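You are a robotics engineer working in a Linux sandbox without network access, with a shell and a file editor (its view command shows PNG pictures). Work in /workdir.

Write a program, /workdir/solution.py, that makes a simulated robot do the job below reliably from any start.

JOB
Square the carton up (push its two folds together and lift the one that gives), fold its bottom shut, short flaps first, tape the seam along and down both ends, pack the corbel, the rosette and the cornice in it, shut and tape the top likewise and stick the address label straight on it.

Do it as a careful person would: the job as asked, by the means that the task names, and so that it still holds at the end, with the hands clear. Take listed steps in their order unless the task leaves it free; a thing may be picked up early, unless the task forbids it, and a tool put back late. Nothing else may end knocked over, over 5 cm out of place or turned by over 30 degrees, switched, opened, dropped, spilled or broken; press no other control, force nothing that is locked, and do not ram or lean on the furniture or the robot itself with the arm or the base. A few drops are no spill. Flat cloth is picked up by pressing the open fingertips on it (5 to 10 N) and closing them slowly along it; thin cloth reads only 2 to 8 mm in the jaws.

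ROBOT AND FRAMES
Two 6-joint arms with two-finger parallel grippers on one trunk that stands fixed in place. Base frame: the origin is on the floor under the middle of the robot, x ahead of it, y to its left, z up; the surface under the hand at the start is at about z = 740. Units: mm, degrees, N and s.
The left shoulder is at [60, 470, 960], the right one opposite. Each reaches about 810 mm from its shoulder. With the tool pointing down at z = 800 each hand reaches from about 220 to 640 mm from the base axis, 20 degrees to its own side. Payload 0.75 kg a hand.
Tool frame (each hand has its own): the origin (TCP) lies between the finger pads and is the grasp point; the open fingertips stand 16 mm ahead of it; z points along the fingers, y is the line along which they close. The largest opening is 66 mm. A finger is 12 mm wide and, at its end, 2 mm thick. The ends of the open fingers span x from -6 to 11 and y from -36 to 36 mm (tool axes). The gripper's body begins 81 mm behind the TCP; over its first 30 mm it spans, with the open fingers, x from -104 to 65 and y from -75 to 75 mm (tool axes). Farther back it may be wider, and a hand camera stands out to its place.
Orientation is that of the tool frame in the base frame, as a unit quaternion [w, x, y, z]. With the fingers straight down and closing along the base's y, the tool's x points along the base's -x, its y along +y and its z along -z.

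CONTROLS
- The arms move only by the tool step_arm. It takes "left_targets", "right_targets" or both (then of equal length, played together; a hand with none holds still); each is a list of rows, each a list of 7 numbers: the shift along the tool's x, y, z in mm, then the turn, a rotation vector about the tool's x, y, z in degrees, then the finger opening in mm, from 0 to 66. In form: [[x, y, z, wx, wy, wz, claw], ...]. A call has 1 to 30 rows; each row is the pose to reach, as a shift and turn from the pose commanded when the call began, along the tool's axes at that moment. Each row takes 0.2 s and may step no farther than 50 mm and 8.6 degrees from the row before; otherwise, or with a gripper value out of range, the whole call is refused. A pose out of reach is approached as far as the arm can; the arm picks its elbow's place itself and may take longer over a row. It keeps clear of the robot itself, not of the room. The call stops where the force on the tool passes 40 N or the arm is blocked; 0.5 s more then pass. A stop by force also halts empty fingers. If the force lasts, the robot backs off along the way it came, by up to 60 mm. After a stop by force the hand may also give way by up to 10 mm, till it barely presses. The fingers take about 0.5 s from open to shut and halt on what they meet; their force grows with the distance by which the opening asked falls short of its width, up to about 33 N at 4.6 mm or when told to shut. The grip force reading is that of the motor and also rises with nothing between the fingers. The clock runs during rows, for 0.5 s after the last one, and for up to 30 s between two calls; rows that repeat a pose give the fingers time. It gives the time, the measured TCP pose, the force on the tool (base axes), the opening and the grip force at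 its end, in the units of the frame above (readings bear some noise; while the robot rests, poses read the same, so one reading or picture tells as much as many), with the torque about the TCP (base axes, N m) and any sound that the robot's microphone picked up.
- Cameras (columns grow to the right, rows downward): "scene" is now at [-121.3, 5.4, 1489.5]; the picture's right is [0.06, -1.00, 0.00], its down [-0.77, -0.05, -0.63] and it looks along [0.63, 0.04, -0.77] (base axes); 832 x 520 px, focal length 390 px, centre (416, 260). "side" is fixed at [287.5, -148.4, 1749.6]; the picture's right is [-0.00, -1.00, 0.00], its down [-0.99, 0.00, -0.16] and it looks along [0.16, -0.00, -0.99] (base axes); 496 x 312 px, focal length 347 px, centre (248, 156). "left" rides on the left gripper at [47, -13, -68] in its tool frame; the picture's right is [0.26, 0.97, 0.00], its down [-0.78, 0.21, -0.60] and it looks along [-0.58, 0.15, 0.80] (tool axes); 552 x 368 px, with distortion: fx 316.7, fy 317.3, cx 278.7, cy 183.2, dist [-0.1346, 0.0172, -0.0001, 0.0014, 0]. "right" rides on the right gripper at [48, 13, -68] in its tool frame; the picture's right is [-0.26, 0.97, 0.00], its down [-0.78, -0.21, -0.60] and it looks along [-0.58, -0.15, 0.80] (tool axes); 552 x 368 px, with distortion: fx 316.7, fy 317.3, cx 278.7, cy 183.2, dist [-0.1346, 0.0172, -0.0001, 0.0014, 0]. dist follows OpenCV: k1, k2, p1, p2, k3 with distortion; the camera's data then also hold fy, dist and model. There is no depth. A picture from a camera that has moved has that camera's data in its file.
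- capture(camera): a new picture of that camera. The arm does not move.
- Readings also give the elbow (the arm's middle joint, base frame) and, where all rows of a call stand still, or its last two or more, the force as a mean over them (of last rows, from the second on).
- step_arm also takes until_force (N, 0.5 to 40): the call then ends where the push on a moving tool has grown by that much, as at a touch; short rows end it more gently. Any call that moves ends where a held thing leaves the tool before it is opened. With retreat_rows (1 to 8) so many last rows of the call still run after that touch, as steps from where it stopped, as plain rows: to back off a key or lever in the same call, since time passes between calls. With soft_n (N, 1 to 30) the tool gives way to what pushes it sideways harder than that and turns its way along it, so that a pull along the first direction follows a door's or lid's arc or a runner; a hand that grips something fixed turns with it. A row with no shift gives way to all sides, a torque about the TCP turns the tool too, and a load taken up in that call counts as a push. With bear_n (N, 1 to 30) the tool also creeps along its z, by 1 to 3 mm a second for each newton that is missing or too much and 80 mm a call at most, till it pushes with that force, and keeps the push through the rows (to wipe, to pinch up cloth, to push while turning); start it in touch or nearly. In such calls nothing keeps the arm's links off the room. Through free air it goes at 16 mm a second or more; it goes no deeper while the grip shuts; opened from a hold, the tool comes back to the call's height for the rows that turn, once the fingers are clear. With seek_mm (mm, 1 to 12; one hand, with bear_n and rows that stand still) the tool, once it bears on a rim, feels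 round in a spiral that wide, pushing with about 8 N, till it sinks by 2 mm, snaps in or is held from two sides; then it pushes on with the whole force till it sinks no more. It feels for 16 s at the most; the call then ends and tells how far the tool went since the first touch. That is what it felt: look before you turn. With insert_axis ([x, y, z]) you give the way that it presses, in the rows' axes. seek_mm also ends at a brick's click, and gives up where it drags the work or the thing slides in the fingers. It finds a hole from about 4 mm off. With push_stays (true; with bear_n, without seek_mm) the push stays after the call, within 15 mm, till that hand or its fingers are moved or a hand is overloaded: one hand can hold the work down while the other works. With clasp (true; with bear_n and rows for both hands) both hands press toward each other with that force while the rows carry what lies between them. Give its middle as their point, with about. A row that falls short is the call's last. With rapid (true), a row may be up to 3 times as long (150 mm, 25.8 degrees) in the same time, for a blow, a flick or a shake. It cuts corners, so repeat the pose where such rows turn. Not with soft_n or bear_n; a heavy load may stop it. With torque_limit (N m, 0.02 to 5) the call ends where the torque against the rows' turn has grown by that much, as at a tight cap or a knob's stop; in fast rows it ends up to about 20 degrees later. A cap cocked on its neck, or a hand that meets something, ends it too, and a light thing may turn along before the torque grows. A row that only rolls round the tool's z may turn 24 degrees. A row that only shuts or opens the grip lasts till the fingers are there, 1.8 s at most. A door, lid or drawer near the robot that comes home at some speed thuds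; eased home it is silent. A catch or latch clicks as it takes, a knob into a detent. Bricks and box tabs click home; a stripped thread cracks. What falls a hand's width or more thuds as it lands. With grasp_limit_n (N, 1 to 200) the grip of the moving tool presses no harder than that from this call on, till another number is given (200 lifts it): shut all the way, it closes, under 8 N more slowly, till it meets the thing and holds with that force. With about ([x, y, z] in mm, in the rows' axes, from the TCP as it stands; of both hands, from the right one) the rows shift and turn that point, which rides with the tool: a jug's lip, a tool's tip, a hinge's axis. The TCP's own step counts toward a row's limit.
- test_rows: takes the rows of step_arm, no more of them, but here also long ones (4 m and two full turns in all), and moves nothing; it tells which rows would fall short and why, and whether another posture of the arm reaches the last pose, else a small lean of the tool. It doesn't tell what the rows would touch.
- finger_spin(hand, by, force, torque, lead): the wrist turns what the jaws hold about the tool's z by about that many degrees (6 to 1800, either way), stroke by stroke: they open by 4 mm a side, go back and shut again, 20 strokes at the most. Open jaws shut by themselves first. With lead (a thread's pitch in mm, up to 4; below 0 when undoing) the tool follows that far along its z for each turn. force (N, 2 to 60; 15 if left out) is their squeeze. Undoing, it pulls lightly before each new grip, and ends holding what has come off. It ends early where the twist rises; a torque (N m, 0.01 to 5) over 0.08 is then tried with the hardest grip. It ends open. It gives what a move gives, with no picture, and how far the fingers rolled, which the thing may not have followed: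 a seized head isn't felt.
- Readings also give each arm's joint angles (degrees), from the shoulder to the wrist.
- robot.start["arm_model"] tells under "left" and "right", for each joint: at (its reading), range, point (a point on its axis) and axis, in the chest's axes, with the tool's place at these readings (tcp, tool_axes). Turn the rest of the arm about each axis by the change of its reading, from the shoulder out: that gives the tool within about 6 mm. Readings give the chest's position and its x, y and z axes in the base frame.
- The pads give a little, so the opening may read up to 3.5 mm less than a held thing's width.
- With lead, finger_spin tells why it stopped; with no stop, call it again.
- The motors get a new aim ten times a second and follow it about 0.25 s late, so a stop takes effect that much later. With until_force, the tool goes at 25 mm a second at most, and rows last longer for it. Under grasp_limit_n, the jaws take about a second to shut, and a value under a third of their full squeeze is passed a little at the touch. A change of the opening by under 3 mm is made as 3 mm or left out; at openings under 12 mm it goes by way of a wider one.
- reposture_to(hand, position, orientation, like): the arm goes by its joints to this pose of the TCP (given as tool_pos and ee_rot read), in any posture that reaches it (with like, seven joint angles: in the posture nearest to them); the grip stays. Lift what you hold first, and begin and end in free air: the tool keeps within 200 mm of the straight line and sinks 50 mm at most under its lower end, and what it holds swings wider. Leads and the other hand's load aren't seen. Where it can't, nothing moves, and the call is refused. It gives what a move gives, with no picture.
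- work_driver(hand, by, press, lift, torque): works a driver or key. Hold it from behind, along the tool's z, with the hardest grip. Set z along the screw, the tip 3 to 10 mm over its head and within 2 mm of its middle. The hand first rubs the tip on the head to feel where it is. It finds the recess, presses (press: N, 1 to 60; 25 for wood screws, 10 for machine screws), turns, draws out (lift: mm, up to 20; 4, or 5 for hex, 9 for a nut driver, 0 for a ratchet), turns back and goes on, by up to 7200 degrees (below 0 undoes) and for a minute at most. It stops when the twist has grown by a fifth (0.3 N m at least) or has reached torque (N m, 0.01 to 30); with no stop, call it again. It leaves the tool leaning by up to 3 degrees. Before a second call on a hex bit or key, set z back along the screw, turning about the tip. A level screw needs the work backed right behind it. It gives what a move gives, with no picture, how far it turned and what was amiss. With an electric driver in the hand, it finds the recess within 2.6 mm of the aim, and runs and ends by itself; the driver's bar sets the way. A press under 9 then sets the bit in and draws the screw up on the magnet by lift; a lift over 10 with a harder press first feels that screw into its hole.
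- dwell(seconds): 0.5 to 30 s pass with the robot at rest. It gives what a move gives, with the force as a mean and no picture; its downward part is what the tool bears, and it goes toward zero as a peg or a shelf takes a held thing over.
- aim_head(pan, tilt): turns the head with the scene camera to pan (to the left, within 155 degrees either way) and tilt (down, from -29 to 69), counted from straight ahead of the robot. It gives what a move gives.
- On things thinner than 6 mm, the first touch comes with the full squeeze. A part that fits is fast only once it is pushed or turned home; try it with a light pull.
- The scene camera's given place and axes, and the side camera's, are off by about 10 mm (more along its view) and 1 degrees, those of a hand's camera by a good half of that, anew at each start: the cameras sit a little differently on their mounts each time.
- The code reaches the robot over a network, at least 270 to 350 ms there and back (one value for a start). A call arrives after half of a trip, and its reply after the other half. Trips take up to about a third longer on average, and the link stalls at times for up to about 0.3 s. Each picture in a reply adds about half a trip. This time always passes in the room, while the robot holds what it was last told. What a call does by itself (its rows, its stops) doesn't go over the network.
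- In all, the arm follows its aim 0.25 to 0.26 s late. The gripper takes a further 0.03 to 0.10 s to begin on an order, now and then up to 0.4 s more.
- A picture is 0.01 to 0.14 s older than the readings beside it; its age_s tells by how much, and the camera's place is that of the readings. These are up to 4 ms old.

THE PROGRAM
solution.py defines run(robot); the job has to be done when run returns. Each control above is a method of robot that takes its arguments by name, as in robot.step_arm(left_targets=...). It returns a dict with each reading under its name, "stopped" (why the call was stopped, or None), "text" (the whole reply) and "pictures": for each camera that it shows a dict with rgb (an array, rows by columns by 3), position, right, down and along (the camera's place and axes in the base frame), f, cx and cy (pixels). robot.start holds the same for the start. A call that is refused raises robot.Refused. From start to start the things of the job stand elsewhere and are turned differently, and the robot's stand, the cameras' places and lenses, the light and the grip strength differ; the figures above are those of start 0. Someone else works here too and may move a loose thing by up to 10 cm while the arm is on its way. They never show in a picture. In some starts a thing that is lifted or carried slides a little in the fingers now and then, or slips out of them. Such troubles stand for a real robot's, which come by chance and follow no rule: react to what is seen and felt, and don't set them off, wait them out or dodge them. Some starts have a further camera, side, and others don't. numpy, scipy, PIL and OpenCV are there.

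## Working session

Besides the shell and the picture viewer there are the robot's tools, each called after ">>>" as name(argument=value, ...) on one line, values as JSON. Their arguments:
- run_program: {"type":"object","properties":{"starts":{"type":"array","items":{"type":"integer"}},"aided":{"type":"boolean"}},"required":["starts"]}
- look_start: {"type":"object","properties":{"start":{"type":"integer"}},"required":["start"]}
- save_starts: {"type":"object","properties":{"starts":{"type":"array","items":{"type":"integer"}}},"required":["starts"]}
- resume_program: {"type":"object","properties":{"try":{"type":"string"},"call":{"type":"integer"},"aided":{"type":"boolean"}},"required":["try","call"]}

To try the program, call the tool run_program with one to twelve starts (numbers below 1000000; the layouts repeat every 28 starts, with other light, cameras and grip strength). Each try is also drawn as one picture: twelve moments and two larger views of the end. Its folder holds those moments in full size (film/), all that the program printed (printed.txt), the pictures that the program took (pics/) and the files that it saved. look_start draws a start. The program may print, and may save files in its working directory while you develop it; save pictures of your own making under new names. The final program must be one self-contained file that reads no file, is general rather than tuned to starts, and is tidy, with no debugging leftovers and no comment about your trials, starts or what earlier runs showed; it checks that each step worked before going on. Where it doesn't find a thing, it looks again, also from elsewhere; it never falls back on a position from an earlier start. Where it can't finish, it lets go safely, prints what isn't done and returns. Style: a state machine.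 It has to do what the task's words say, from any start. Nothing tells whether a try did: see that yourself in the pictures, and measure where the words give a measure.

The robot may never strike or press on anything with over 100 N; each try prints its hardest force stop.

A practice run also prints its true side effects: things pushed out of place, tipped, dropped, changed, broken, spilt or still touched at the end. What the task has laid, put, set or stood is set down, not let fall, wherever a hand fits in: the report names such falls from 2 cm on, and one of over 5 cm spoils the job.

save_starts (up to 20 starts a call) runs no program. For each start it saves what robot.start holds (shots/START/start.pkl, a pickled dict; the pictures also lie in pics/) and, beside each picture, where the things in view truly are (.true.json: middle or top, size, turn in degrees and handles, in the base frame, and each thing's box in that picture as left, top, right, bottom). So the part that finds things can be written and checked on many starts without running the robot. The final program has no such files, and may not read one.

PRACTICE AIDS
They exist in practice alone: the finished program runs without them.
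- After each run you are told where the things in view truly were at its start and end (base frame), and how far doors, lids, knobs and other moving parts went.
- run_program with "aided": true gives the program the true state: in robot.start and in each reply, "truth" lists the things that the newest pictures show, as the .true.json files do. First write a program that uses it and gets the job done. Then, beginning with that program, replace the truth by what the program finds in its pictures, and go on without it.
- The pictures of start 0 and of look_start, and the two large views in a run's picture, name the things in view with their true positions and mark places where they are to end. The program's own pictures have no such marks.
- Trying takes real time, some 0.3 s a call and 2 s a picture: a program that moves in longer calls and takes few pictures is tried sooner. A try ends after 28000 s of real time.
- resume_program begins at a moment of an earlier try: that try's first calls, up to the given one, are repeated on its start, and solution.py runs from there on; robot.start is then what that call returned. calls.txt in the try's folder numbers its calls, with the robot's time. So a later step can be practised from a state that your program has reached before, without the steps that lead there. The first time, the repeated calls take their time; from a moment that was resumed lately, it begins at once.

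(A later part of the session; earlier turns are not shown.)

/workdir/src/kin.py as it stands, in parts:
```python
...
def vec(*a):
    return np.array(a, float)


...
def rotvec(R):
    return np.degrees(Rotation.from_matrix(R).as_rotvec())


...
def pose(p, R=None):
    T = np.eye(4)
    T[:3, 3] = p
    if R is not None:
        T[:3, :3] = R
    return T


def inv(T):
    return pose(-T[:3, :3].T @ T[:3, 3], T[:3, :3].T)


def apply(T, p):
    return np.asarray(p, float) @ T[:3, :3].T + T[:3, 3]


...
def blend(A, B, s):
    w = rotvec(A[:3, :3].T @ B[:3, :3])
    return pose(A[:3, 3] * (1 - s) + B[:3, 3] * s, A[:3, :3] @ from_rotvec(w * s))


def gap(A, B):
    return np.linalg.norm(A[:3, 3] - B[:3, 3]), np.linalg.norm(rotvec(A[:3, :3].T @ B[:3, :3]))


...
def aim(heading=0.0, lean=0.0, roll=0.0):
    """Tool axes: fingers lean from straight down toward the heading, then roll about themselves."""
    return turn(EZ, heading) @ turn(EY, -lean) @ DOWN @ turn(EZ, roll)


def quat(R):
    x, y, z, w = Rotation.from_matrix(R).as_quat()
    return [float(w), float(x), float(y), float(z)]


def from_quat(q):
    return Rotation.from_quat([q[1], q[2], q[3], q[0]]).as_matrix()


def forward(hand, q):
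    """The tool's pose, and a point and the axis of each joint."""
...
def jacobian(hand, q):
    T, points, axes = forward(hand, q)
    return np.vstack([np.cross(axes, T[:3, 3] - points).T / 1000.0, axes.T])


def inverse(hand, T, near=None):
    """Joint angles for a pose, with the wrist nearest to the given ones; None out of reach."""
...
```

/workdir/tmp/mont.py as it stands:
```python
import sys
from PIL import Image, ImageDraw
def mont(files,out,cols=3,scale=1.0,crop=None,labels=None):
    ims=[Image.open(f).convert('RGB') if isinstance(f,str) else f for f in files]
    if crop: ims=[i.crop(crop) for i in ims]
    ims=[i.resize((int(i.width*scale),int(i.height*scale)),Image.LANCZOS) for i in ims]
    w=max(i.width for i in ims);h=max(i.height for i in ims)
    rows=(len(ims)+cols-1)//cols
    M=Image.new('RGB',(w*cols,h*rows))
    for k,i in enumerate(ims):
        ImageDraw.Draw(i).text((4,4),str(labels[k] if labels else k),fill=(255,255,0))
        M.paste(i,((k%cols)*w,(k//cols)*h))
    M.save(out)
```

```bash
cd /workdir; grep -E "^(left_tool|left_ft|stop|clock|touch|push)" runs/005_start0/printed.txt | cut -c1-250; tail -8 runs/005_start0/calls.txt; cat > tmp/t2.py <<'E'
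import sys,pickle; sys.path.insert(0,'/workdir/src')
from kin import *
np.set_printoptions(precision=2,suppress=True,linewidth=200)
log=pickle.load(open('/workdir/runs/005_start0/log.pkl','rb'))
for h in ['right']:
  prev=None
  for tag,cmd,r in log[2:36]:
    q=np.delete(r[h+'_joint angles'],2); M=pose(r[h+'_tool_pos'],from_quat(r[h+'_ee_rot']))
    qc=inverse(h,cmd[h],q)
    tau=jacobian(h,q).T@np.r_[r[h+'_ft_force'],r[h+'_moment']]
    print(tag[:2],'%.0f'%r['clock'],(M[:3,3]-cmd[h][:3,3]).round(1),(q-qc).round(1),tau.round(1), (qc-prev).round(0) if prev is not None else '')
    prev=qc
E
python3 tmp/t2.py
```

```text
clock: 249.4
left_tool_pos: [439.6, 60.2, 786.2]
left_ft_force: [1.5, -2.1, 2.4]
stopped in row 10 (left hand): the force on the tool changed by as much as was asked; the commanded pose now lies on the row's line, as far along as the tool got
clock: 252.2
left_tool_pos: [438.2, 62.1, 756.6]
left_ft_force: [-1.6, 1.5, 0.1]
stopped in row 10 (left hand): the force on the tool changed by as much as was asked; the commanded pose now lies on the row's line, as far along as the tool got
clock: 253.7
left_tool_pos: [435.8, 64.2, 756.4]
left_ft_force: [-6.2, 7.7, 0.6]
clock: 254.7
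left_tool_pos: [433.9, 66.3, 773.1]
left_ft_force: [0.3, -0.7, -5.9]
clock: 258.3
left_tool_pos: [438.3, 61.4, 756.3]
left_ft_force: [0.3, 0.2, 5.6]
stops so far: 1, the hardest at 45 N
stopped in row 14 (left hand): the force on the tool passed its limit at 45 N (the readings are from after the stop); the commanded pose is now the measured one
clock: 259.3
left_tool_pos: [435.1, 64.5, 773.0]
left_ft_force: [5.3, -5.3, -5.5]
stops so far: 1, the hardest at 45 N
144 245.5 s reposture_to
145 247.7 s reposture_to
146 249.4 s step_arm
147 252.2 s step_arm
148 253.7 s step_arm
149 254.7 s step_arm
150 258.3 s step_arm
151 259.3 s step_arm
go 7 [-4.1 -1.6 -9.1] [ 0.1  0.5  0.5  0.7  0.6 -0.6] [-0.8  0.4  3.   0.3  1.9  0. ] 
dw 8 [-3.2 -1.3 -8.4] [ 0.2  0.6  0.3  0.4  0.6 -0.2] [-0.9  0.1  1.8  0.2  1.3  0. ] [ 0.  0.  0. -0.  0. -0.]
go 10 [-5.3 -0.9 -8.1] [ 0.3  0.3  0.7  0.2  0.6 -0.1] [-1.1  0.6  3.3  0.2  2.1 -0.1] [-0.  1. -1.  0.  0. -1.]
go 10 [-4.8 -1.4 -8.8] [ 0.2  0.4  0.7  0.2  0.5 -0.1] [-0.3  0.2  3.   0.3  1.8 -0. ] [-0.  1. -1.  0.  0. -1.]
go 12 [-4.7 -1.5 -9.4] [ 0.2  0.4  0.8  0.1  0.4 -0.1] [-0.1  0.8  3.2  0.4  1.7 -0.1] [-0.  1. -1.  0.  0. -1.]
go 13 [-4.1 -2.6 -9. ] [-0.1  0.2  1.   0.3 -0.1 -0.2] [-0.8  0.2  2.9  0.4  1.5  0. ] [ 0.  0. -1. -0.  0.  0.]
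go 14 [-3.8 -2.6 -9.6] [-0.1  0.3  1.   0.4 -0.2 -0.2] [-0.6  0.6  2.9  0.4  1.4  0. ] [ 0.  0. -1. -0.  0.  0.]
go 15 [-4.7 -2.  -9.9] [ 0.   0.3  1.1  0.2 -0.2 -0. ] [-1.   0.   2.7  0.3  1.5  0. ] [ 0.  0. -1. -0.  0.  0.]
go 16 [ -3.7  -1.8 -11.5] [ 0.   0.5  1.   0.1 -0.1  0.1] [-0.8  0.8  2.9  0.2  1.3 -0. ] [ 0. -0. -0.  0.  1. -1.]
go 17 [ -3.4  -1.5 -13.5] [ 0.   0.8  1.   0.1 -0.1  0. ] [ 0.3  1.8  3.2  0.5  1.1 -0.1] [ 0. -0. -0.  0.  1. -1.]
go 18 [ -3.4  -1.7 -16.3] [ 0.   1.   1.1 -0.1 -0.2  0.2] [-0.3  2.1  2.9  0.4  1.  -0. ] [ 0. -0. -0.  0.  1. -1.]
go 20 [ 1.1 -0.2 -7.6] [-0.1  1.1  0.  -0.1 -0.  -0.3] [ 0.3  0.1 -2.6 -0.3 -1.8 -0.1] [ 19. -25.  22.  16.  13.  22.]
go 23 [-3.2 -3.1 -8. ] [-0.   0.2  1.  -0.3 -0.   0.3] [ 0.8  0.2  2.6 -0.2  1.4 -0.1] [-19.  16. -13.  39. -10. -84.]
go 26 [ -2.4   0.6 -16.8] [ 0.2  1.6  0.5  0.2  0.1 -0.1] [-0.   2.1  1.3 -0.  -0.   0. ] [ -1.  -1.  -7. -18.   9.  18.]
go 29 [ 1.3  0.3 -9.5] [-0.   1.3 -0.1 -0.6  0.1  0.4] [ 0.   0.1 -2.7  0.3 -1.2 -0.1] [  8. -18.  28.  36. -21. -68.]
dw 31 [ 0.8  0.4 -9.5] [-0.   1.3 -0.  -0.4  0.1  0.2] [-0.5  0.3 -2.2  0.2 -1.2 -0. ] [ 0.  0.  0.  0.  0. -0.]
go 32 [-1.  -1.3 -9.1] [ 0.1  0.7  0.5 -0.3 -0.1  0.1] [ 0.5  0.6  0.9 -0.1  0.2 -0.1] [-1.  1. -1.  0.  0. -1.]
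go 33 [-3.7 -2.3 -9. ] [ 0.2  0.1  1.  -0.4 -0.1  0.4] [ 0.9  0.3  2.7 -0.3  1.2 -0.1] [-1.  1. -1.  0.  0. -1.]
go 34 [-2.9 -2.5 -9. ] [ 0.2  0.3  0.9 -0.3 -0.2  0.2] [ 0.8  0.7  3.1 -0.5  1.2 -0.1] [-1.  1. -1.  0.  0. -1.]
go 35 [-3.6 -3.6 -8.9] [-0.1  0.2  1.  -0.2  0.2  0.1] [ 0.2  0.8  3.1 -0.4  1.4  0. ] [ 1.  0. -0. -0. -0.  1.]
go 36 [-3.5 -3.5 -8.3] [-0.2  0.2  0.9 -0.2  0.4  0.1] [ 0.2  0.4  2.9 -0.4  1.4  0. ] [ 1.  0. -0. -0. -0.  1.]
go 37 [-3.  -3.  -8.7] [-0.1  0.3  0.8 -0.4  0.4  0.4] [ 0.4  0.4  2.8 -0.3  1.5  0. ] [ 1.  0. -1. -0. -0.  1.]
go 38 [ -2.   -3.2 -11. ] [-0.1  0.6  1.  -0.3 -0.1  0.3] [ 0.4  1.9  3.2 -0.3  0.9  0.1] [ 0. -0. -1. -1.  1.  1.]
go 39 [ -1.4  -2.5 -12.3] [-0.1  0.8  0.9 -0.3 -0.1  0.3] [ 0.1  1.7  2.5 -0.3  0.6  0.1] [ 0. -0. -1. -1.  1.  1.]
go 40 [ -1.4  -2.4 -14.5] [ 0.   1.1  1.  -0.3 -0.2  0.3] [-0.2  2.3  2.5 -0.4  0.4  0. ] [ 0. -0. -1. -1.  1.  1.]
go 43 [-2.9 -0.3 -5.5] [ 0.2  0.3  0.7  0.  -0.1  0.2] [-0.   0.8  2.7 -0.1  1.   0. ] [-13.  -1.  -8. -32.  42.   3.]
go 46 [-6.7 -0.  -9.2] [ 0.3  0.1  1.1 -0.9  0.4  0.4] [ 0.7 -0.2  2.4 -0.1  1.6 -0.1] [-19.  13.  -0.   9. -48.   7.]
go 48 [-2.6 -2.  -7.9] [ 0.2  0.5  0.5 -0.4  0.1 -0. ] [-0.3  1.1  3.6  0.1  2.2 -0. ] [ 29.  23. -34. -25.  41.  79.]
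go 51 [ -0.6   0.3 -16.8] [ 0.1  1.6  0.4 -0.4  0.1  0.3] [ 0.1  0.7 -2.3 -0.  -1.8 -0. ] [-21. -14.  12.  16. -17. -71.]
dw 53 [ -0.7   0.1 -16.6] [ 0.1  1.6  0.4 -0.2  0.1  0.1] [-0.2  0.8 -2.2 -0.  -1.7  0. ] [ 0.  0.  0.  0.  0. -0.]
go 54 [ -3.5  -0.9 -14.7] [ 0.1  0.9  1.2 -0.2 -0.1  0.1] [-0.   1.8  2.9 -0.2  1.3  0. ] [-0.  1. -1.  0.  0. -0.]
go 55 [-4.  -0.6 -9. ] [ 0.1  0.2  1.1 -0.2 -0.1  0.1] [ 0.4  1.1  3.8 -0.1  2.1 -0. ] [-0.  1. -1.  0.  0. -0.]
go 56 [-3.5 -0.7 -9.6] [ 0.1  0.3  1.  -0.2 -0.2  0.2] [ 0.6  0.6  3.3 -0.1  1.9 -0. ] [-0.  1. -1.  0.  0. -0.]
go 57 [-2.9 -1.5 -9.5] [-0.   0.4  0.9  0.  -0.1  0. ] [-0.   0.7  3.1 -0.1  1.8  0. ] [ 1.  0. -0. -0.  0.  1.]
```

```bash
cd /workdir; cat > tmp/t2.py <<'E'
import sys,pickle; sys.path.insert(0,'/workdir/src')
from kin import *
np.set_printoptions(precision=3,suppress=True,linewidth=200)
log=pickle.load(open(sys.argv[1],'rb'))
def levers(h,q):
    T,P,A=forward(h,q)
    # gravity levers (m) of elbow, wrist and tool about each joint
    pts=[P[2],P[3],T[:3,3]]
    L=np.zeros((6,3))
    for j in range(6):
        for k,p in enumerate(pts):
            if j<=(1,2,5)[k]: L[j,k]=-np.cross(A[j],p-P[j])[2]/1000
    return L
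for h in ['right','left']:
  prev=None;D=[]
  for tag,cmd,r in log[2:142]:
    if tag!='go': continue
    q=np.delete(r[h+'_joint angles'],2); M=pose(r[h+'_tool_pos'],from_quat(r[h+'_ee_rot']))
    qc=inverse(h,cmd[h],q)
    if prev is not None and gap(prev,cmd[h])[0]>30:
        dq=qc-inverse(h,blend(prev,cmd[h],.85),q)
        D.append((q-qc,dq,levers(h,q)))
    prev=cmd[h]
  for j in range(6):
    S=[d for d in D if abs(d[1][j])>1.2]
    y=np.array([d[0][j] for d in S]); X=np.array([[np.sign(d[1][j]),np.sign(d[1][j])*abs(d[2][j,2]),1,d[2][j,2],d[2][j,1]] for d in S])
    for cols in ([0,2],[0,3],[0,1,3],[0,1,3,4]):
        c=np.linalg.lstsq(X[:,cols],y,rcond=None)[0]; print(h,j,len(S),cols,c,'rms %.2f'%np.std(y-X[:,cols]@c)) if j in(1,2) or cols in([0,2],[0,3]) else 0
E
python3 tmp/t2.py runs/005_start0/log.pkl
```

```text
right 0 26 [0, 2] [-0.114  0.08 ] rms 0.14
right 0 26 [0, 3] [-0.114  0.   ] rms 0.14
right 1 26 [0, 2] [-0.468  0.754] rms 0.14
right 1 26 [0, 3] [-0.58   1.801] rms 0.13
right 1 26 [0, 1, 3] [-0.243 -0.832  1.934] rms 0.13
right 1 26 [0, 1, 3, 4] [-0.237 -0.884  1.359  0.697] rms 0.12
right 2 31 [0, 2] [-0.555  0.41 ] rms 0.18
right 2 31 [0, 3] [-0.563  1.179] rms 0.19
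right 2 31 [0, 1, 3] [-1.216  1.914  1.15 ] rms 0.18
right 2 31 [0, 1, 3, 4] [-1.083  1.588 -0.446  1.992] rms 0.17
right 3 29 [0, 2] [-0.292 -0.128] rms 0.30
right 3 29 [0, 3] [-0.285  2.707] rms 0.29
right 4 33 [0, 2] [-0.295  0.135] rms 0.21
right 4 33 [0, 3] [-0.233  2.141] rms 0.21
right 5 39 [0, 2] [-0.283  0.113] rms 0.31
right 5 39 [0, 3] [-0.28 -0.  ] rms 0.31
left 0 28 [0, 2] [-0.113 -0.06 ] rms 0.16
left 0 28 [0, 3] [-0.113  0.   ] rms 0.16
left 1 29 [0, 2] [-0.418  0.702] rms 0.29
left 1 29 [0, 3] [-0.523  1.806] rms 0.27
left 1 29 [0, 1, 3] [-0.041 -1.339  2.082] rms 0.25
left 1 29 [0, 1, 3, 4] [-0.039 -1.386  1.552  0.658] rms 0.25
left 2 29 [0, 2] [-0.499  0.425] rms 0.35
left 2 29 [0, 3] [-0.496  1.248] rms 0.35
left 2 29 [0, 1, 3] [-0.427 -0.204  1.246] rms 0.35
left 2 29 [0, 1, 3, 4] [-0.263 -0.599 -1.217  3.067] rms 0.35
left 3 28 [0, 2] [-0.197  0.008] rms 0.33
left 3 28 [0, 3] [-0.086  3.214] rms 0.28
left 4 32 [0, 2] [-0.328  0.031] rms 0.26
left 4 32 [0, 3] [-0.331  1.674] rms 0.24
left 5 36 [0, 2] [-0.121 -0.189] rms 0.30
left 5 36 [0, 3] [-0.132 -0.   ] rms 0.30
```

```bash
cd /workdir; cat > src/cam.py <<'E'


class Camera:
    """A picture with the place and the lens of its camera."""

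    def __init__(self, shot):
        self.rgb = np.ascontiguousarray(shot["rgb"])
        axes = np.array([shot["right"], shot["down"], shot["along"]], float).T
        self.T = pose(shot["position"], Rotation.from_matrix(axes).as_matrix())
        self.f = vec(shot["f"], shot.get("fy", shot["f"]))
        self.c = vec(shot["cx"], shot["cy"])
        self.dist = np.array(shot.get("dist", np.zeros(5)), float)

    def project(self, points):
        p = apply(inv(self.T), points)
        n = p[..., :2] / np.maximum(p[..., 2:], 1e-3)
        k1, k2, p1, p2, k3 = self.dist
        x, y = n[..., 0], n[..., 1]
        r2 = np.minimum(x * x + y * y, 3.0)
        radial = 1 + r2 * (k1 + r2 * (k2 + r2 * k3))
        u = x * radial + 2 * p1 * x * y + p2 * (r2 + 2 * x * x)
        v = y * radial + p1 * (r2 + 2 * y * y) + 2 * p2 * x * y
        return np.stack([u, v], -1) * self.f + self.c - 0.5

    def rays(self, pixels):
        K = np.array([[self.f[0], 0, self.c[0]], [0, self.f[1], self.c[1]], [0, 0, 1]])
        n = cv2.undistortPoints(np.asarray(pixels, float).reshape(-1, 1, 2) + 0.5, K, self.dist)[:, 0]
        return np.c_[n, np.ones(len(n))] @ self.T[:3, :3].T

    def on_level(self, pixels, z):
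        d = self.rays(pixels)
        return self.T[:3, 3] + d * ((z - self.T[2, 3]) / d[:, 2])[:, None]

    def sample(self, points, image=None):
        uv = self.project(points).astype(np.float32)
        return cv2.remap(self.rgb if image is None else image, uv[..., 0], uv[..., 1], cv2.INTER_LINEAR)
E
cat > tmp/dv.py <<'E'
import sys,json,glob,pickle
exec(open('/workdir/src/kin.py').read()); exec(open('/workdir/src/cam.py').read())
from PIL import Image,ImageDraw
from mont import mont
np.set_printoptions(precision=1,suppress=True,linewidth=200)
def load(f):
    d=json.load(open(f[:-4]+'.json')); d['rgb']=np.array(Image.open(f).convert('RGB')); return Camera(d)
def gam(a,g=0.5): return (255*(a/255.)**g).astype(np.uint8)
def ortho(c,x0,x1,y0,y1,z,s=1.0,grid=20,g=0.5):
    xs=np.arange(x1,x0,-s); ys=np.arange(y1,y0,-s)
    P=np.stack(list(np.meshgrid(xs,ys,indexing='ij'))+[np.full((len(xs),len(ys)),z)],-1)
    im=Image.fromarray(gam(c.sample(P),g)); d=ImageDraw.Draw(im,'RGBA')
    if grid:
        for x in range(int(np.ceil(x0/grid))*grid,int(x1),grid): d.line([(0,(x1-x)/s),(im.width,(x1-x)/s)],fill=(0,255,255,60)); d.text((0,(x1-x)/s),str(x))
        for y in range(int(np.ceil(y0/grid))*grid,int(y1),grid): d.line([((y1-y)/s,0),((y1-y)/s,im.height)],fill=(0,255,255,60)); d.text(((y1-y)/s,im.height-12),str(y))
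    return im
E
cd tmp; python3 -c "
from dv import *
p='../runs/004_start0/pics/'
ims=[ortho(load(p+f),470,640,-680,-480,z,0.33,g=0.4) for f,z in [('012_right.png',793),('015_right.png',793),('018_right.png',793)]]
ims+=[ortho(load('../runs/003_start0/pics/011_right.png'),470,640,-680,-480,793,.33,g=.4),ortho(load(p+'025_right.png'),270,580,-700,-440,784,.6),ortho(load('../shots/0/pics/000_scene.png'),270,640,-720,-440,793,.72)]
mont(ims,'m1.png',3,1)
for s in (0,4,5):
  c=load(f'../shots/{s}/pics/000_scene.png'); print(c.T[:3,3])
"
```

```text
[-121.3    5.4 1489.5]
[-129.9  -10.1 1480.1]
[-131.9   -5.3 1477.5]
```

View /workdir/tmp/m1.png

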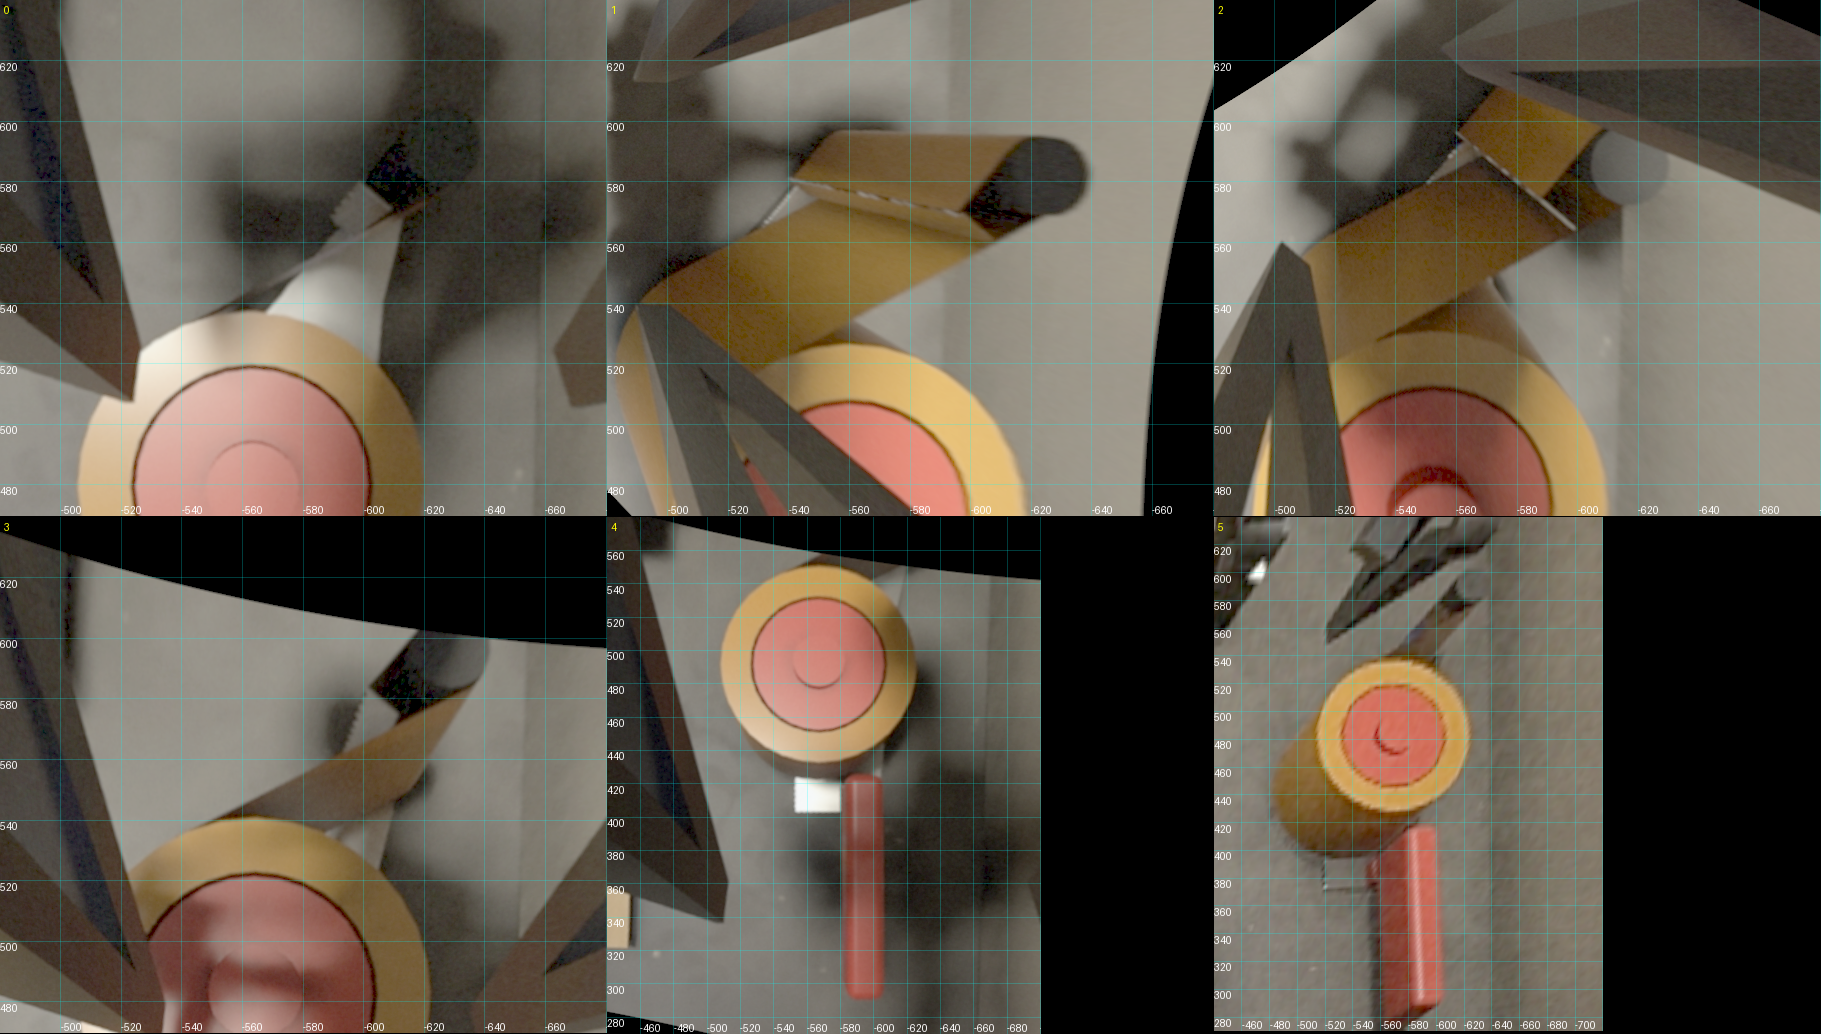

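```bash
cd /workdir; cat > src/rig.py <<'E'


SAG = vec(0.0, 1.8, 1.2, 2.5, 1.8, 0.0)
FRICTION = vec(0.12, 0.55, 0.55, 0.25, 0.3, 0.2)


class Trouble(Exception):
    """A step did not work."""


class Arm:
    """One arm: where it is meant to be, what it was told, and where it reads."""

    def __init__(self, hand):
        self.hand = hand
        self.play, self.bias = np.zeros(6), np.zeros(6)
        self.grip, self.load = 66.0, 1.0
        self.at = self.told = self.want = self.q = self.q_want = None
        self.force = self.moment = self.opening = self.squeeze = None

    def read(self, reply):
        h = self.hand
        self.at = pose(reply[h + "_tool_pos"], from_quat(reply[h + "_ee_rot"]))
        self.q = np.delete(np.array(reply[h + "_joint angles"], float), 2)
        self.force, self.moment = np.array(reply[h + "_ft_force"]), np.array(reply[h + "_moment"])
        self.opening, self.squeeze = reply[h + "_opening"], reply[h + "_grasp_force"]

    def rest_here(self, told):
        self.told, self.want, self.q_want = told, self.at.copy(), self.q.copy()
        self.play[:] = 0

    def order(self, T):
        """The command that makes the soft joints come to rest at T."""
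        q = inverse(self.hand, T, self.q_want)
        if q is None:
            raise Trouble(f"the {self.hand} hand cannot reach {np.round(T[:3, 3])}")
        self.play = np.clip(self.play + (q - self.q_want) / 0.2, -1, 1)
        self.want, self.q_want = T, q
        lever = -jacobian(self.hand, q)[2]
        return forward(self.hand, q - SAG * lever * self.load + FRICTION * self.play + self.bias)[0]

    def trim(self):
        """Learns from the distance between the wanted and the read pose."""
        q = inverse(self.hand, self.at, self.q)
        error = self.q_want - (self.q if q is None else q)
        for j, e in enumerate(error):
            if abs(e) > 0.08:
                if e * self.play[j] > 0:
                    self.bias[j] += 0.9 * e
                else:
                    self.play[j] = 0.7 * np.sign(e)
                    self.bias[j] += 0.3 * e
        self.bias = np.clip(self.bias, -2.5, 2.5)


class Rig:
    """Moves both arms along paths of base-frame poses."""

    def __init__(self, robot):
        self.robot = robot
        self.left, self.right = Arm("left"), Arm("right")
        self.arms = {"left": self.left, "right": self.right}
        self.clock = 0.0
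        self.read(robot.start)
        for arm in self.arms.values():
            arm.rest_here(arm.at.copy())

    def read(self, reply):
        for arm in self.arms.values():
            arm.read(reply)
        self.clock, self.reply = reply["clock"], reply

    def look(self, camera):
        return Camera(self.robot.capture(camera=camera)["pictures"][camera])

    def wait(self, seconds):
        self.read(self.robot.dwell(seconds=seconds))

    def swing(self, hand, T, like=None):
        """Goes to T by the joints, through free air."""
        arm = self.arms[hand]
        q = inverse(hand, T, like)
        if q is None:
            raise Trouble(f"the {hand} hand cannot reach {np.round(T[:3, 3])}")
        self.read(self.robot.reposture_to(hand=hand, position=T[:3, 3].tolist(), orientation=quat(T[:3, :3]),
                                          like=np.insert(q, 2, 0.0).tolist()))
        arm.rest_here(T)
        arm.want, arm.q_want = T, inverse(hand, T, arm.q)
        arm.bias[:] = 0

    def move(self, left=None, right=None, speed=150.0, grips=None, hold=0, **options):
        """Runs through the poses given for each hand (lists of equal length); tells why it stopped."""
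        paths = {h: [p] if isinstance(p, np.ndarray) else list(p)
                 for h, p in (("left", left), ("right", right)) if p is not None}
        for h, g in (grips or {}).items():
            self.arms[h].grip = g
        step, twist = min(speed * 0.2, 36.0), min(max(speed * 0.045, 2.0), 6.0)
        rows = {h: [] for h in paths}
        for k in range(max(len(p) for p in paths.values())):
            legs = {h: (p[min(k, len(p)) - 1] if k else self.arms[h].want, p[min(k, len(p) - 1)])
                    for h, p in paths.items()}
            n = max(1, math.ceil(max(max(d / step, a / twist) for d, a in (gap(*leg) for leg in legs.values()))))
            for h, leg in legs.items():
                rows[h] += [blend(*leg, (i + 1) / n) for i in range(n)]
        for h in rows:
            rows[h] += rows[h][-1:] * hold
        count = len(next(iter(rows.values())))
        size = math.ceil(count / math.ceil(count / 28))
        for i in range(0, count, size):
            stop = self.send({h: r[i:i + size] for h, r in rows.items()}, options)
            if stop:
                return stop
        return None

    def send(self, rows, options):
        orders = {h: [self.arms[h].order(T) for T in r] for h, r in rows.items()}
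        jumps = [gap(self.arms[h].told, o[0]) for h, o in orders.items()]
        extra = math.ceil(max(max(d / 48.0, a / 8.3) for d, a in jumps)) - 1
        targets = {}
        for h, o in orders.items():
            arm = self.arms[h]
            o[:0] = [blend(arm.told, o[0], (i + 1) / (extra + 1)) for i in range(extra)]
            steps = [inv(arm.told) @ T for T in o]
            targets[h + "_targets"] = [[*D[:3, 3].tolist(), *rotvec(D[:3, :3]).tolist(), float(arm.grip)] for D in steps]
        self.read(self.robot.step_arm(**targets, **options))
        stop = self.reply["stopped"]
        for h, o in orders.items():
            arm = self.arms[h]
            if not stop and "bear_n" not in options:
                arm.told = o[-1]
            elif stop and "row's line" in self.reply["text"]:
                line = [blend(A, B, s) for A, B in zip([arm.told] + o, o) for s in np.linspace(0, 1, 6)]
                arm.rest_here(min(line, key=lambda T: np.dot(gap(T, arm.at), (1.0, 0.5))))
            else:
                arm.rest_here(arm.at.copy())
        return stop

    def settle(self, *hands, within=1.5, rounds=3):
        """Trims the commands till the hands read where they are meant to be."""
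        for _ in range(rounds):
            off = [h for h in hands if np.dot(gap(self.arms[h].at, self.arms[h].want), (1.0, 1.0)) > within + 0.5]
            if not off:
                return
            for h in off:
                self.arms[h].trim()
            self.send({h: [self.arms[h].want] * 2 for h in off}, {})

    def go(self, left=None, right=None, **options):
        stop = self.move(left, right, **options)
        if not stop:
            self.settle(*[h for h, p in (("left", left), ("right", right)) if p is not None])
        return stop

    def fingers(self, hand, opening, **options):
        return self.move(**{hand: self.arms[hand].want}, grips={hand: opening}, hold=2, **options)
E
cat > src/dev.py <<'E'


import pickle, os, time, sys
np.set_printoptions(precision=1, suppress=True, linewidth=200)
_LOG = open('log.txt', 'w')
def say(*a):
    print(*a, file=_LOG, flush=True)

class Spy:
    """Counts calls and keeps the newest truth."""
    def __init__(self, robot, n=0):
        self.r, self.n, self.start, self.Refused = robot, n, robot.start, robot.Refused
        self.truth = {}
        self.note(robot.start)
    def note(self, rep):
        for t in rep.get('truth') or []:
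            self.truth[t['name']] = dict(t, n=self.n)
    def __getattr__(self, name):
        def f(**kw):
            self.n += 1
            rep = getattr(self.r, name)(**kw)
            self.note(rep)
            if rep.get('stopped'): say('   STOP', self.n, [l for l in rep['text'].split('\n') if 'stopped' in l])
            for l in rep['text'].split('\n'):
                if 'sound' in l or 'heard' in l or 'short' in l: say('   ', self.n, l[:200])
            return rep
        return f

def carton_state(spy):
    t = spy.truth
    c = t.get('carton', {})
    s = f"c{c.get('centre')} y{c.get('yaw')} t{c.get('tilt')}{'' if c.get('n')==spy.n else '?'} "
    for w in ('left', 'back', 'right'):
        k = f'carton {w} wall'
        if k in t: s += f"{w[0].upper()}={t[k]['now']:.0f}{'' if t[k]['n']==spy.n else '?'} "
    for e in ('bottom', 'top'):
        s += e[0] + '['
        for w in ('left', 'right', 'front', 'back'):
            k = f'carton {w} {e} flap'
            s += (f"{t[k]['now']:.0f}{'' if t[k]['n']==spy.n else '?'} " if k in t else '- ')
        s += '] '
    return s

def show(rig, tag, cams=('scene',)):
    for c in cams: rig.look(c)
    say(f'#{rig.robot.n} {tag}:', carton_state(rig.robot), '|', *[f"{h[0]} {a.at[:3,3]} e{a.at[:3,3]-a.want[:3,3]} F{a.force} o{a.opening}" for h, a in rig.arms.items()])

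def mark(rig, name, **extra):
    rig.wait(0.5)
    pickle.dump((rig.robot.n, rig.arms, rig.robot.truth, extra), open(f'mark_{name}.pkl', 'wb'), protocol=4) if False else None
    pickle.dump((rig.robot.n, {h: a.__dict__ for h, a in rig.arms.items()}, rig.robot.truth, extra), open(f'mark_{name}.pkl', 'wb'))
    say(f'MARK {name} call {rig.robot.n}')

def resume(robot, run, name):
    import glob
    n, arms, truth, extra = pickle.load(open(glob.glob(f'/workdir/runs/{run}*/mark_{name}.pkl')[0], 'rb'))
    rig = Rig(Spy(robot, n))
    rig.robot.truth = {**truth, **rig.robot.truth}
    for h, d in arms.items():
        say('resume', h, gap(d['at'], rig.arms[h].at))
        rig.arms[h].__dict__.update(d)
    return rig, extra

def tip(p, R):
    """The pose that has the fingertips at p."""
    return pose(np.asarray(p, float) - 16.0 * R[:, 2], R)
E
cat > mk.sh <<'E'
#!/bin/bash
# experiment build: library + stdin
cd /workdir; cat src/kin.py src/cam.py src/rig.py src/dev.py - > solution.py; python3 -m py_compile solution.py
E
chmod +x mk.sh; ./mk.sh <<'E'
def run(robot):
    rig=Rig(Spy(robot)); L,R=rig.left,rig.right
    # start 6: folds at y=-35 and y=-395, walls x 342..438
    RL=aim(-90,35); RR=aim(90,35)
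    rig.swing('left',tip([390,30,930],RL)); rig.swing('right',tip([390,-420,930],RR))
    rig.robot.aim_head(pan=-15,tilt=52)
    rig.go(tip([390,-20,800],RL),tip([390,-410,800],RR),grips={'left':40,'right':40}); show(rig,'above')
    rig.go(tip([390,-20,750],RL),tip([390,-410,750],RR)); show(rig,'low',('left','right','scene'))
    rig.move(tip([390,-20,738],RL),tip([390,-410,738],RR),speed=40); show(rig,'down')
    mark(rig,'down')
    rig.move(tip([390,-37,738],RL),tip([390,-393,738],RR),speed=30); show(rig,'in',('left','right','scene'))
    for a in (10,20,30,45,60,75,90):
        rig.move(right=tip([390,-245-146*math.cos(math.radians(a)),738+146*math.sin(math.radians(a))],RR),speed=40); show(rig,f'a{a}')
    mark(rig,'up')
    rig.move(tip([390,10,800],RL),tip([390,-330,900],RR),speed=40); show(rig,'off')
    rig.wait(5); show(rig,'later')
E
```

```text
(no output)
```

>>> run_program(starts=[6], aided=true)

```text
start 6: the program ran to its end; ended at 53 s after 40 calls; force stops 3, the hardest at 44 N; side effects: none; picture: runs/006_start6/film.png
truly, at the start (base frame, mm): carton middle [390.0, -140.0, 742.0], turned -90.0 degrees; corbel middle [280.0, 93.0, 765.0], turned -57.0 degrees; carton inside top [348.0, -140.0, 818.0], turned -90.0 degrees; rosette middle [495.0, 129.0, 751.0], turned 53.0 degrees; cornice middle [587.0, 16.0, 757.0], turned 3.0 degrees; address label middle [585.0, -365.0, 815.0], turned -90.0 degrees; carton back wall middle [390.0, -290.0, 751.0], turned to 178.0 degrees (shut 90.0, open 0.0); brass wing nut middle [320.0, 228.0, 750.0], turned -90.0 degrees; brass wing nut middle [390.0, 228.0, 750.0], turned -90.0 degrees; carton back bottom flap middle [304.0, -290.0, 751.0], turned to 0.0 degrees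 (shut 90.0, open 0.0); carton left wall middle [390.0, -110.0, 748.0], turned to 2.0 degrees (shut 90.0, open 0.0); carton front bottom flap middle [304.0, -140.0, 742.0], turned to 0.0 degrees (shut 90.0, open 0.0); carton left bottom flap middle [308.0, -110.0, 748.0], turned to 0.0 degrees (shut 90.0, open 0.0); push knob middle [475.0, 230.0, 763.0], turned -90.0 degrees; green pillar middle [405.0, 300.0, 789.0], turned -90.0 degrees; carton back top flap middle [476.0, -290.0, 751.0], turned to 0.0 degrees (shut 90.0, open 0.0)
truly, at the end (base frame, mm): carton middle [390.0, -133.0, 742.0], turned -90.0 degrees; corbel middle [280.0, 93.0, 765.0], turned -57.0 degrees; carton inside top [347.0, -133.0, 818.0], turned -90.0 degrees; rosette middle [495.0, 129.0, 751.0], turned 53.0 degrees; cornice middle [587.0, 16.0, 757.0], turned 3.0 degrees; address label middle [585.0, -365.0, 815.0], turned -90.0 degrees; carton left wall middle [389.0, -103.0, 748.0], turned to 2.0 degrees (shut 90.0, open 0.0); carton back wall middle [390.0, -283.0, 751.0], turned to 178.0 degrees (shut 90.0, open 0.0); carton left top flap middle [472.0, -103.0, 748.0], turned to 0.0 degrees (shut 90.0, open 0.0); carton left bottom flap middle [307.0, -103.0, 748.0], turned to 0.0 degrees (shut 90.0, open 0.0); carton back bottom flap middle [304.0, -283.0, 751.0], turned to 0.0 degrees (shut 90.0, open 0.0); carton back top flap middle [476.0, -283.0, 751.0], turned to 0.0 degrees (shut 90.0, open 0.0); carton front top flap middle [476.0, -133.0, 742.0], turned to 0.0 degrees (shut 90.0, open 0.0); carton front bottom flap middle [303.0, -133.0, 742.0], turned to 0.0 degrees (shut 90.0, open 0.0); brass wing nut middle [390.0, 228.0, 750.0], turned -90.0 degrees; red tape gun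 middle [404.0, -528.0, 769.0], turned 3.0 degrees
truly, parts that move: carton back wall turns from 90 (shut) to 0 (open) degrees: 178 at the start, 178 to 178 on the way, 178 at the end; carton back bottom flap turns from 90 (shut) to 0 (open) degrees: 0 at the start, 0 to 0 on the way, 0 at the end; carton left wall turns from 90 (shut) to 0 (open) degrees: 2 at the start, 2 to 2 on the way, 2 at the end; carton front bottom flap turns from 90 (shut) to 0 (open) degrees: 0 at the start, 0 to 0 on the way, 0 at the end; carton left bottom flap turns from 90 (shut) to 0 (open) degrees: 0 at the start, 0 to 0 on the way, 0 at the end; carton back top flap turns from 90 (shut) to 0 (open) degrees: 0 at the start, 0 to 0 on the way, 0 at the end; carton left top flap turns from 90 (shut) to 0 (open) degrees: 0 at the start, 0 to 0 on the way, 0 at the end; carton front top flap turns from 90 (shut) to 0 (open) degrees: 0 at the start, 0 to 0 on the way, 0 at the end
```

```bash
cd /workdir; cat > v.sh <<'E'
#!/bin/bash
# v.sh [pattern] [cols] [scale] [first] [last] [crop]: log and montage of the newest run
cd /workdir/tmp; R=${RUN:-$(ls -d ../runs/* | tail -1)}; [ -z "$Q" ] && { cat $R/log.txt | cut -c1-${W:-260}; tail -5 $R/printed.txt; }
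python3 - "$R" "$@" <<'P'
import sys,glob,os
from dv import *
a=sys.argv[1:]+[None]*6
fs=[f for f in sorted(glob.glob(f'{a[0]}/pics/*{a[1] or ""}*.png')) if not os.path.basename(f).startswith('000')][int(a[4] or 0):int(a[5] or 999)]
ims=[]
for f in fs:
    im=Image.fromarray(gam(np.array(Image.open(f).convert('RGB')),0.7))
    if 'scene' in f: im=im.crop(eval(a[6]) if a[6] else (170,60,670,400))
    elif 'side' not in f: im=im.rotate(180)
    ims.append(im)
if ims: mont(ims,'m1.png',int(a[2] or 4),float(a[3] or 0.8),labels=[os.path.basename(f)[:-4] for f in fs])
P
E
chmod +x v.sh; ./v.sh "" 4 0.8 0 12
```

```text
#7 above: c[390.0, -140.0, 742.0] y-90.0 t0 L=2 B=178 b[0 - 0 0 ] t[0 - 0 0 ]  | l [391.1 -11.1 813.1] e[ 1.1 -0.3 -0. ] F[ 0.2 -0.9  3.5] o40.0 r [ 389.7 -419.2  812. ] e[-0.3 -0.  -1.1] F[ 0.5 -0.4 -5.2] o40.0
   STOP 11 ['stopped in row 2 (right hand): the force on the tool passed its limit at 41 N (the readings are from after the stop); the commanded pose is now the measured one']
#14 low: c[390.0, -140.0, 742.0] y-90.0 t0 L=2 B=178 R=2 b[0 -0 0? 0 ] t[0 - 0 0 ]  | l [387.8  -9.9 759.6] e[0. 0. 0.] F[-3.4  4.   0.5] o40.0 r [ 393.4 -419.1  768.4] e[0. 0. 0.] F[-3.9  1.3  4.2] o40.0
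   STOP 15 ['stopped in row 3 (right hand): the force on the tool passed its limit at 42 N (the readings are from after the stop); the commanded pose is now the measured one']
#16 down: c[390.0, -140.0, 742.0] y-90.0 t0 L=2 B=178 R=2 b[0 -0 0? 0 ] t[0 - 0 0 ]  | l [392.6 -14.9 764.7] e[0. 0. 0.] F[ 0.6 -0.5 -0.2] o40.0 r [ 395.6 -418.7  768.4] e[0. 0. 0.] F[-1.7 -0.7  3.5] o40.0
MARK down call 17
   STOP 18 ['stopped in row 4 (right hand): the force on the tool passed its limit at 44 N (the readings are from after the stop); the commanded pose is now the measured one']
#21 in: c[390.0, -140.0, 742.0] y-90.0 t0 L=2 B=178 R=2 b[0 -0 0? 0? ] t[0 -0 0 0 ]  | l [396.5 -23.3 773.4] e[0. 0. 0.] F[ 3.3 -4.9  0.2] o40.0 r [ 398.5 -416.5  767.9] e[0. 0. 0.] F[-3.9  1.4  1.8] o40.0
#23 a10: c[390.0, -134.0, 742.0] y-90.0 t0 L=2 B=178 R=2 b[0 -0 0? 0 ] t[0 -0 0 0? ]  | l [396.2 -22.9 772.9] e[-0.3  0.4 -0.5] F[ 2.3 -3.2 -0.7] o40.0 r [ 385.1 -403.4  766.5] e[ -4.9  -5.4 -10. ] F[ 5.7 -1.8 -7.3] o40.0
#25 a20: c[390.0, -133.0, 742.0] y-90.0 t0 L=2 B=178 R=2 b[0 -0 0? 0 ] t[0 -0 0 0? ]  | l [396.1 -22.5 772.7] e[-0.4  0.8 -0.7] F[ 2.1 -2.2 -0.6] o40.0 r [ 385.3 -396.7  789.8] e[ -4.7  -5.3 -11.2] F[ 6.5 -0.4 -6.4] o40.0
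#27 a30: c[390.0, -133.0, 742.0] y-90.0 t0 L=2 B=178 R=2 b[0 -0 0? 0 ] t[0 -0 0 0 ]  | l [396.  -22.3 772.5] e[-0.5  1.  -0.9] F[ 1.  -1.6 -0.3] o40.0 r [ 384.9 -385.7  812.8] e[ -5.1  -5.1 -11.3] F[ 2.9 -1.  -7.1] o40.0
#29 a45: c[390.0, -133.0, 742.0] y-90.0 t0 L=2 B=178 R=2 b[0 -0 0? 0 ] t[0 -0 0 0 ]  | l [395.9 -22.1 772.3] e[-0.6  1.2 -1.1] F[ 0.9 -1.4 -0.1] o40.0 r [ 389.7 -362.5  845. ] e[-0.3 -5.1 -9.3] F[ 0.7  0.8 -5.9] o40.0
#31 a60: c[390.0, -133.0, 742.0] y-90.0 t0 L=2 B=178 R=2 b[0 -0 0? 0 ] t[0 -0 0 0 ]  | l [395.5 -22.1 771.9] e[-1.   1.2 -1.5] F[ 0.6 -1.1 -0.1] o40.0 r [ 391.7 -332.9  868.6] e[ 1.7 -5.7 -8.9] F[-0.8  0.5 -5.8] o40.0
#33 a75: c[390.0, -133.0, 742.0] y-90.0 t0 L=2 B=178 R=2 b[0 -0 0 0 ] t[0 -0? 0 0 ]  | l [395.4 -22.  771.8] e[-1.1  1.3 -1.6] F[ 0.7 -1.3 -0.6] o40.0 r [ 393.2 -298.3  881.2] e[  3.2  -6.3 -10.9] F[ 1.6 -0.5 -5. ] o40.0
#35 a90: c[390.0, -133.0, 742.0] y-90.0 t0 L=2 B=178 R=2 b[0 -0? 0 0 ] t[0 -0 0 0 ]  | l [395.4 -21.8 771.7] e[-1.1  1.5 -1.7] F[ 0.4 -0.6  0.2] o40.0 r [ 395.3 -259.4  887. ] e[  5.3  -5.2 -10.1] F[-6.9 -2.6  1.7] o40.0
MARK up call 36
#38 off: c[390.0, -133.0, 742.0] y-90.0 t0 L=2 B=178 R=2 b[0 -0 0? 0 ] t[0 -0 0 0 ]  | l [389.8  19.7 819.9] e[-0.2  0.5  6.8] F[ 7.3 -8.2 -7.2] o40.0 r [ 390.1 -343.9  901.3] e[  0.1  -4.7 -11.8] F[ 8.9  1.5 -3.6] o40.0
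#40 later: c[390.0, -133.0, 742.0] y-90.0 t0 L=2 B=178 R=2 b[0 -0 0? 0 ] t[0 -0 0 0 ]  | l [389.4  20.4 821.5] e[-0.6  1.2  8.4] F[ 5.1 -6.9 -5.3] o40.0 r [ 389.4 -344.4  902.1] e[ -0.6  -5.2 -11. ] F[ 5.4  1.  -3.7] o40.0
```

View /workdir/tmp/m1.png

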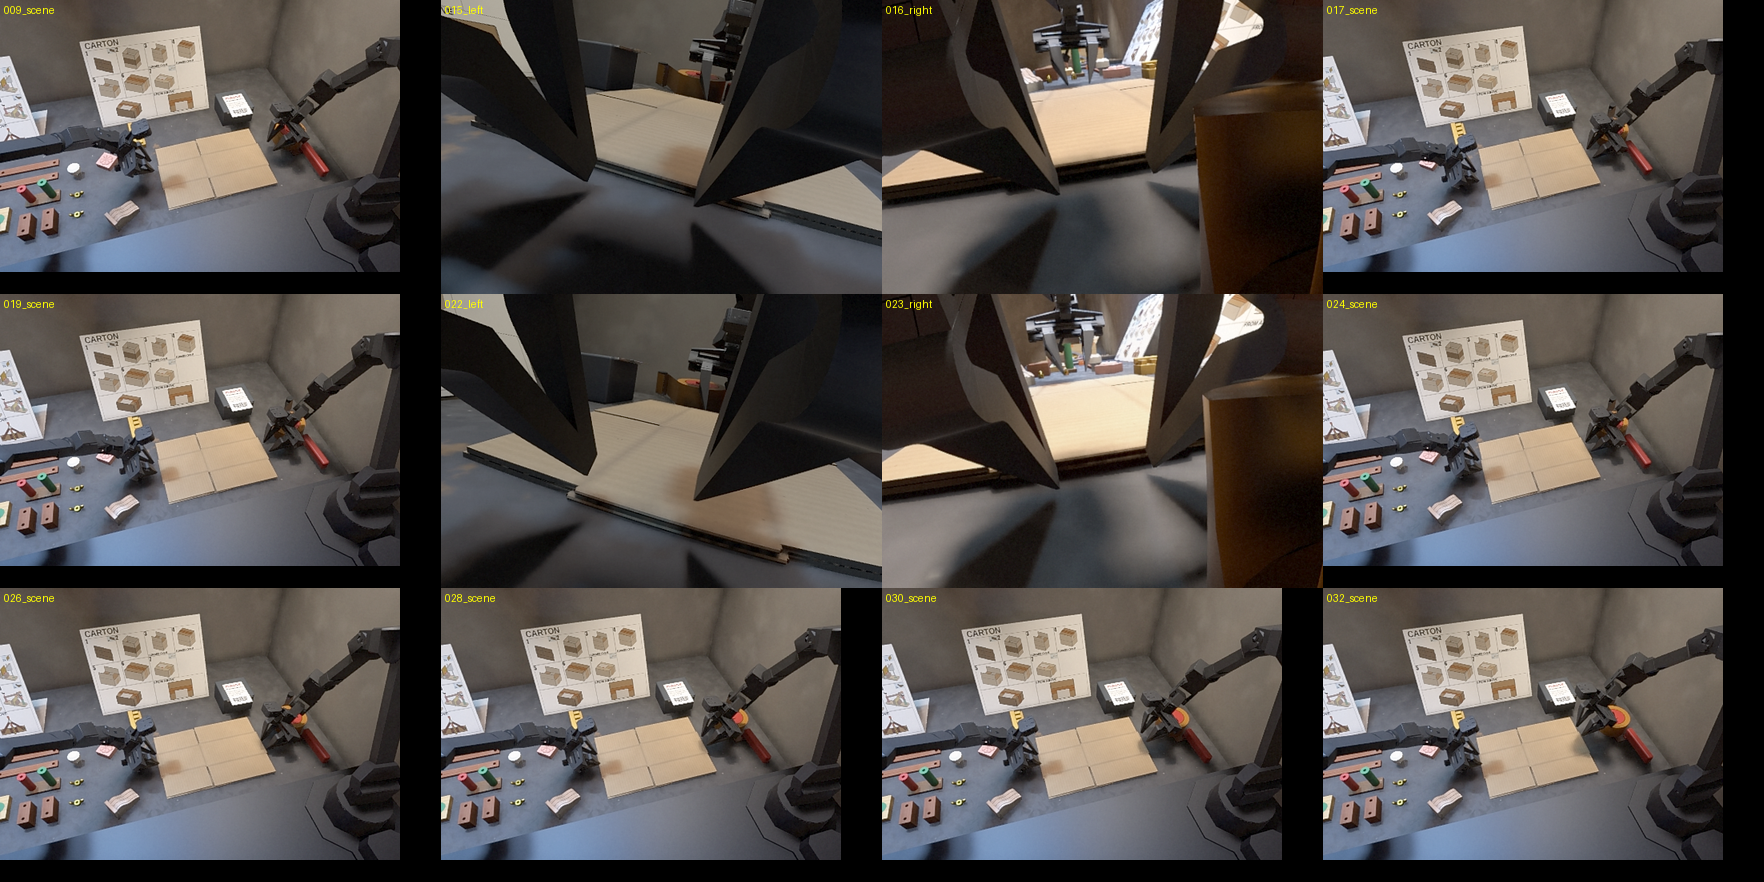

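```bash
cd /workdir; ./mk.sh <<'E'
def run(robot):
    rig=Rig(Spy(robot)); L,R=rig.left,rig.right
    RL=aim(-90,48); RR=aim(90,30); R0=aim(90,0)
    rig.swing('left',tip([390,60,930],RL)); rig.swing('right',tip([390,-410,930],R0))
    rig.robot.aim_head(pan=-12,tilt=52)
    rig.go(tip([390,40,800],RL),tip([390,-410,800],R0),grips={'left':40,'right':40})
    rig.go(tip([390,40,750],RL),tip([390,-410,750],R0)); 
    rig.move(tip([390,30,739],RL),tip([390,-410,740],R0),speed=40); show(rig,'down')
    rig.move(right=tip([390,-342,740],R0),speed=60); show(rig,'slid')
    rig.move(right=tip([390,-345,739],RR),speed=60); show(rig,'slid',('left','right','scene'))
    mark(rig,'down')
    rig.move(tip([390,24,739],RL),tip([390,-332,739],RR),speed=30); show(rig,'in',('left','right','scene'))
    for a in (10,20,30,45,60,75,90):
        rig.move(right=tip([390,-185-146*math.cos(math.radians(a)),739+146*math.sin(math.radians(a))-a/5],aim(90,30+a/4)),speed=40); show(rig,f'a{a}')
    mark(rig,'up')
    rig.move(tip([390,50,780],RL),tip([390,-330,900],RR),speed=40); show(rig,'off')
    rig.wait(5); show(rig,'later')
E
```

```text
(no output)
```

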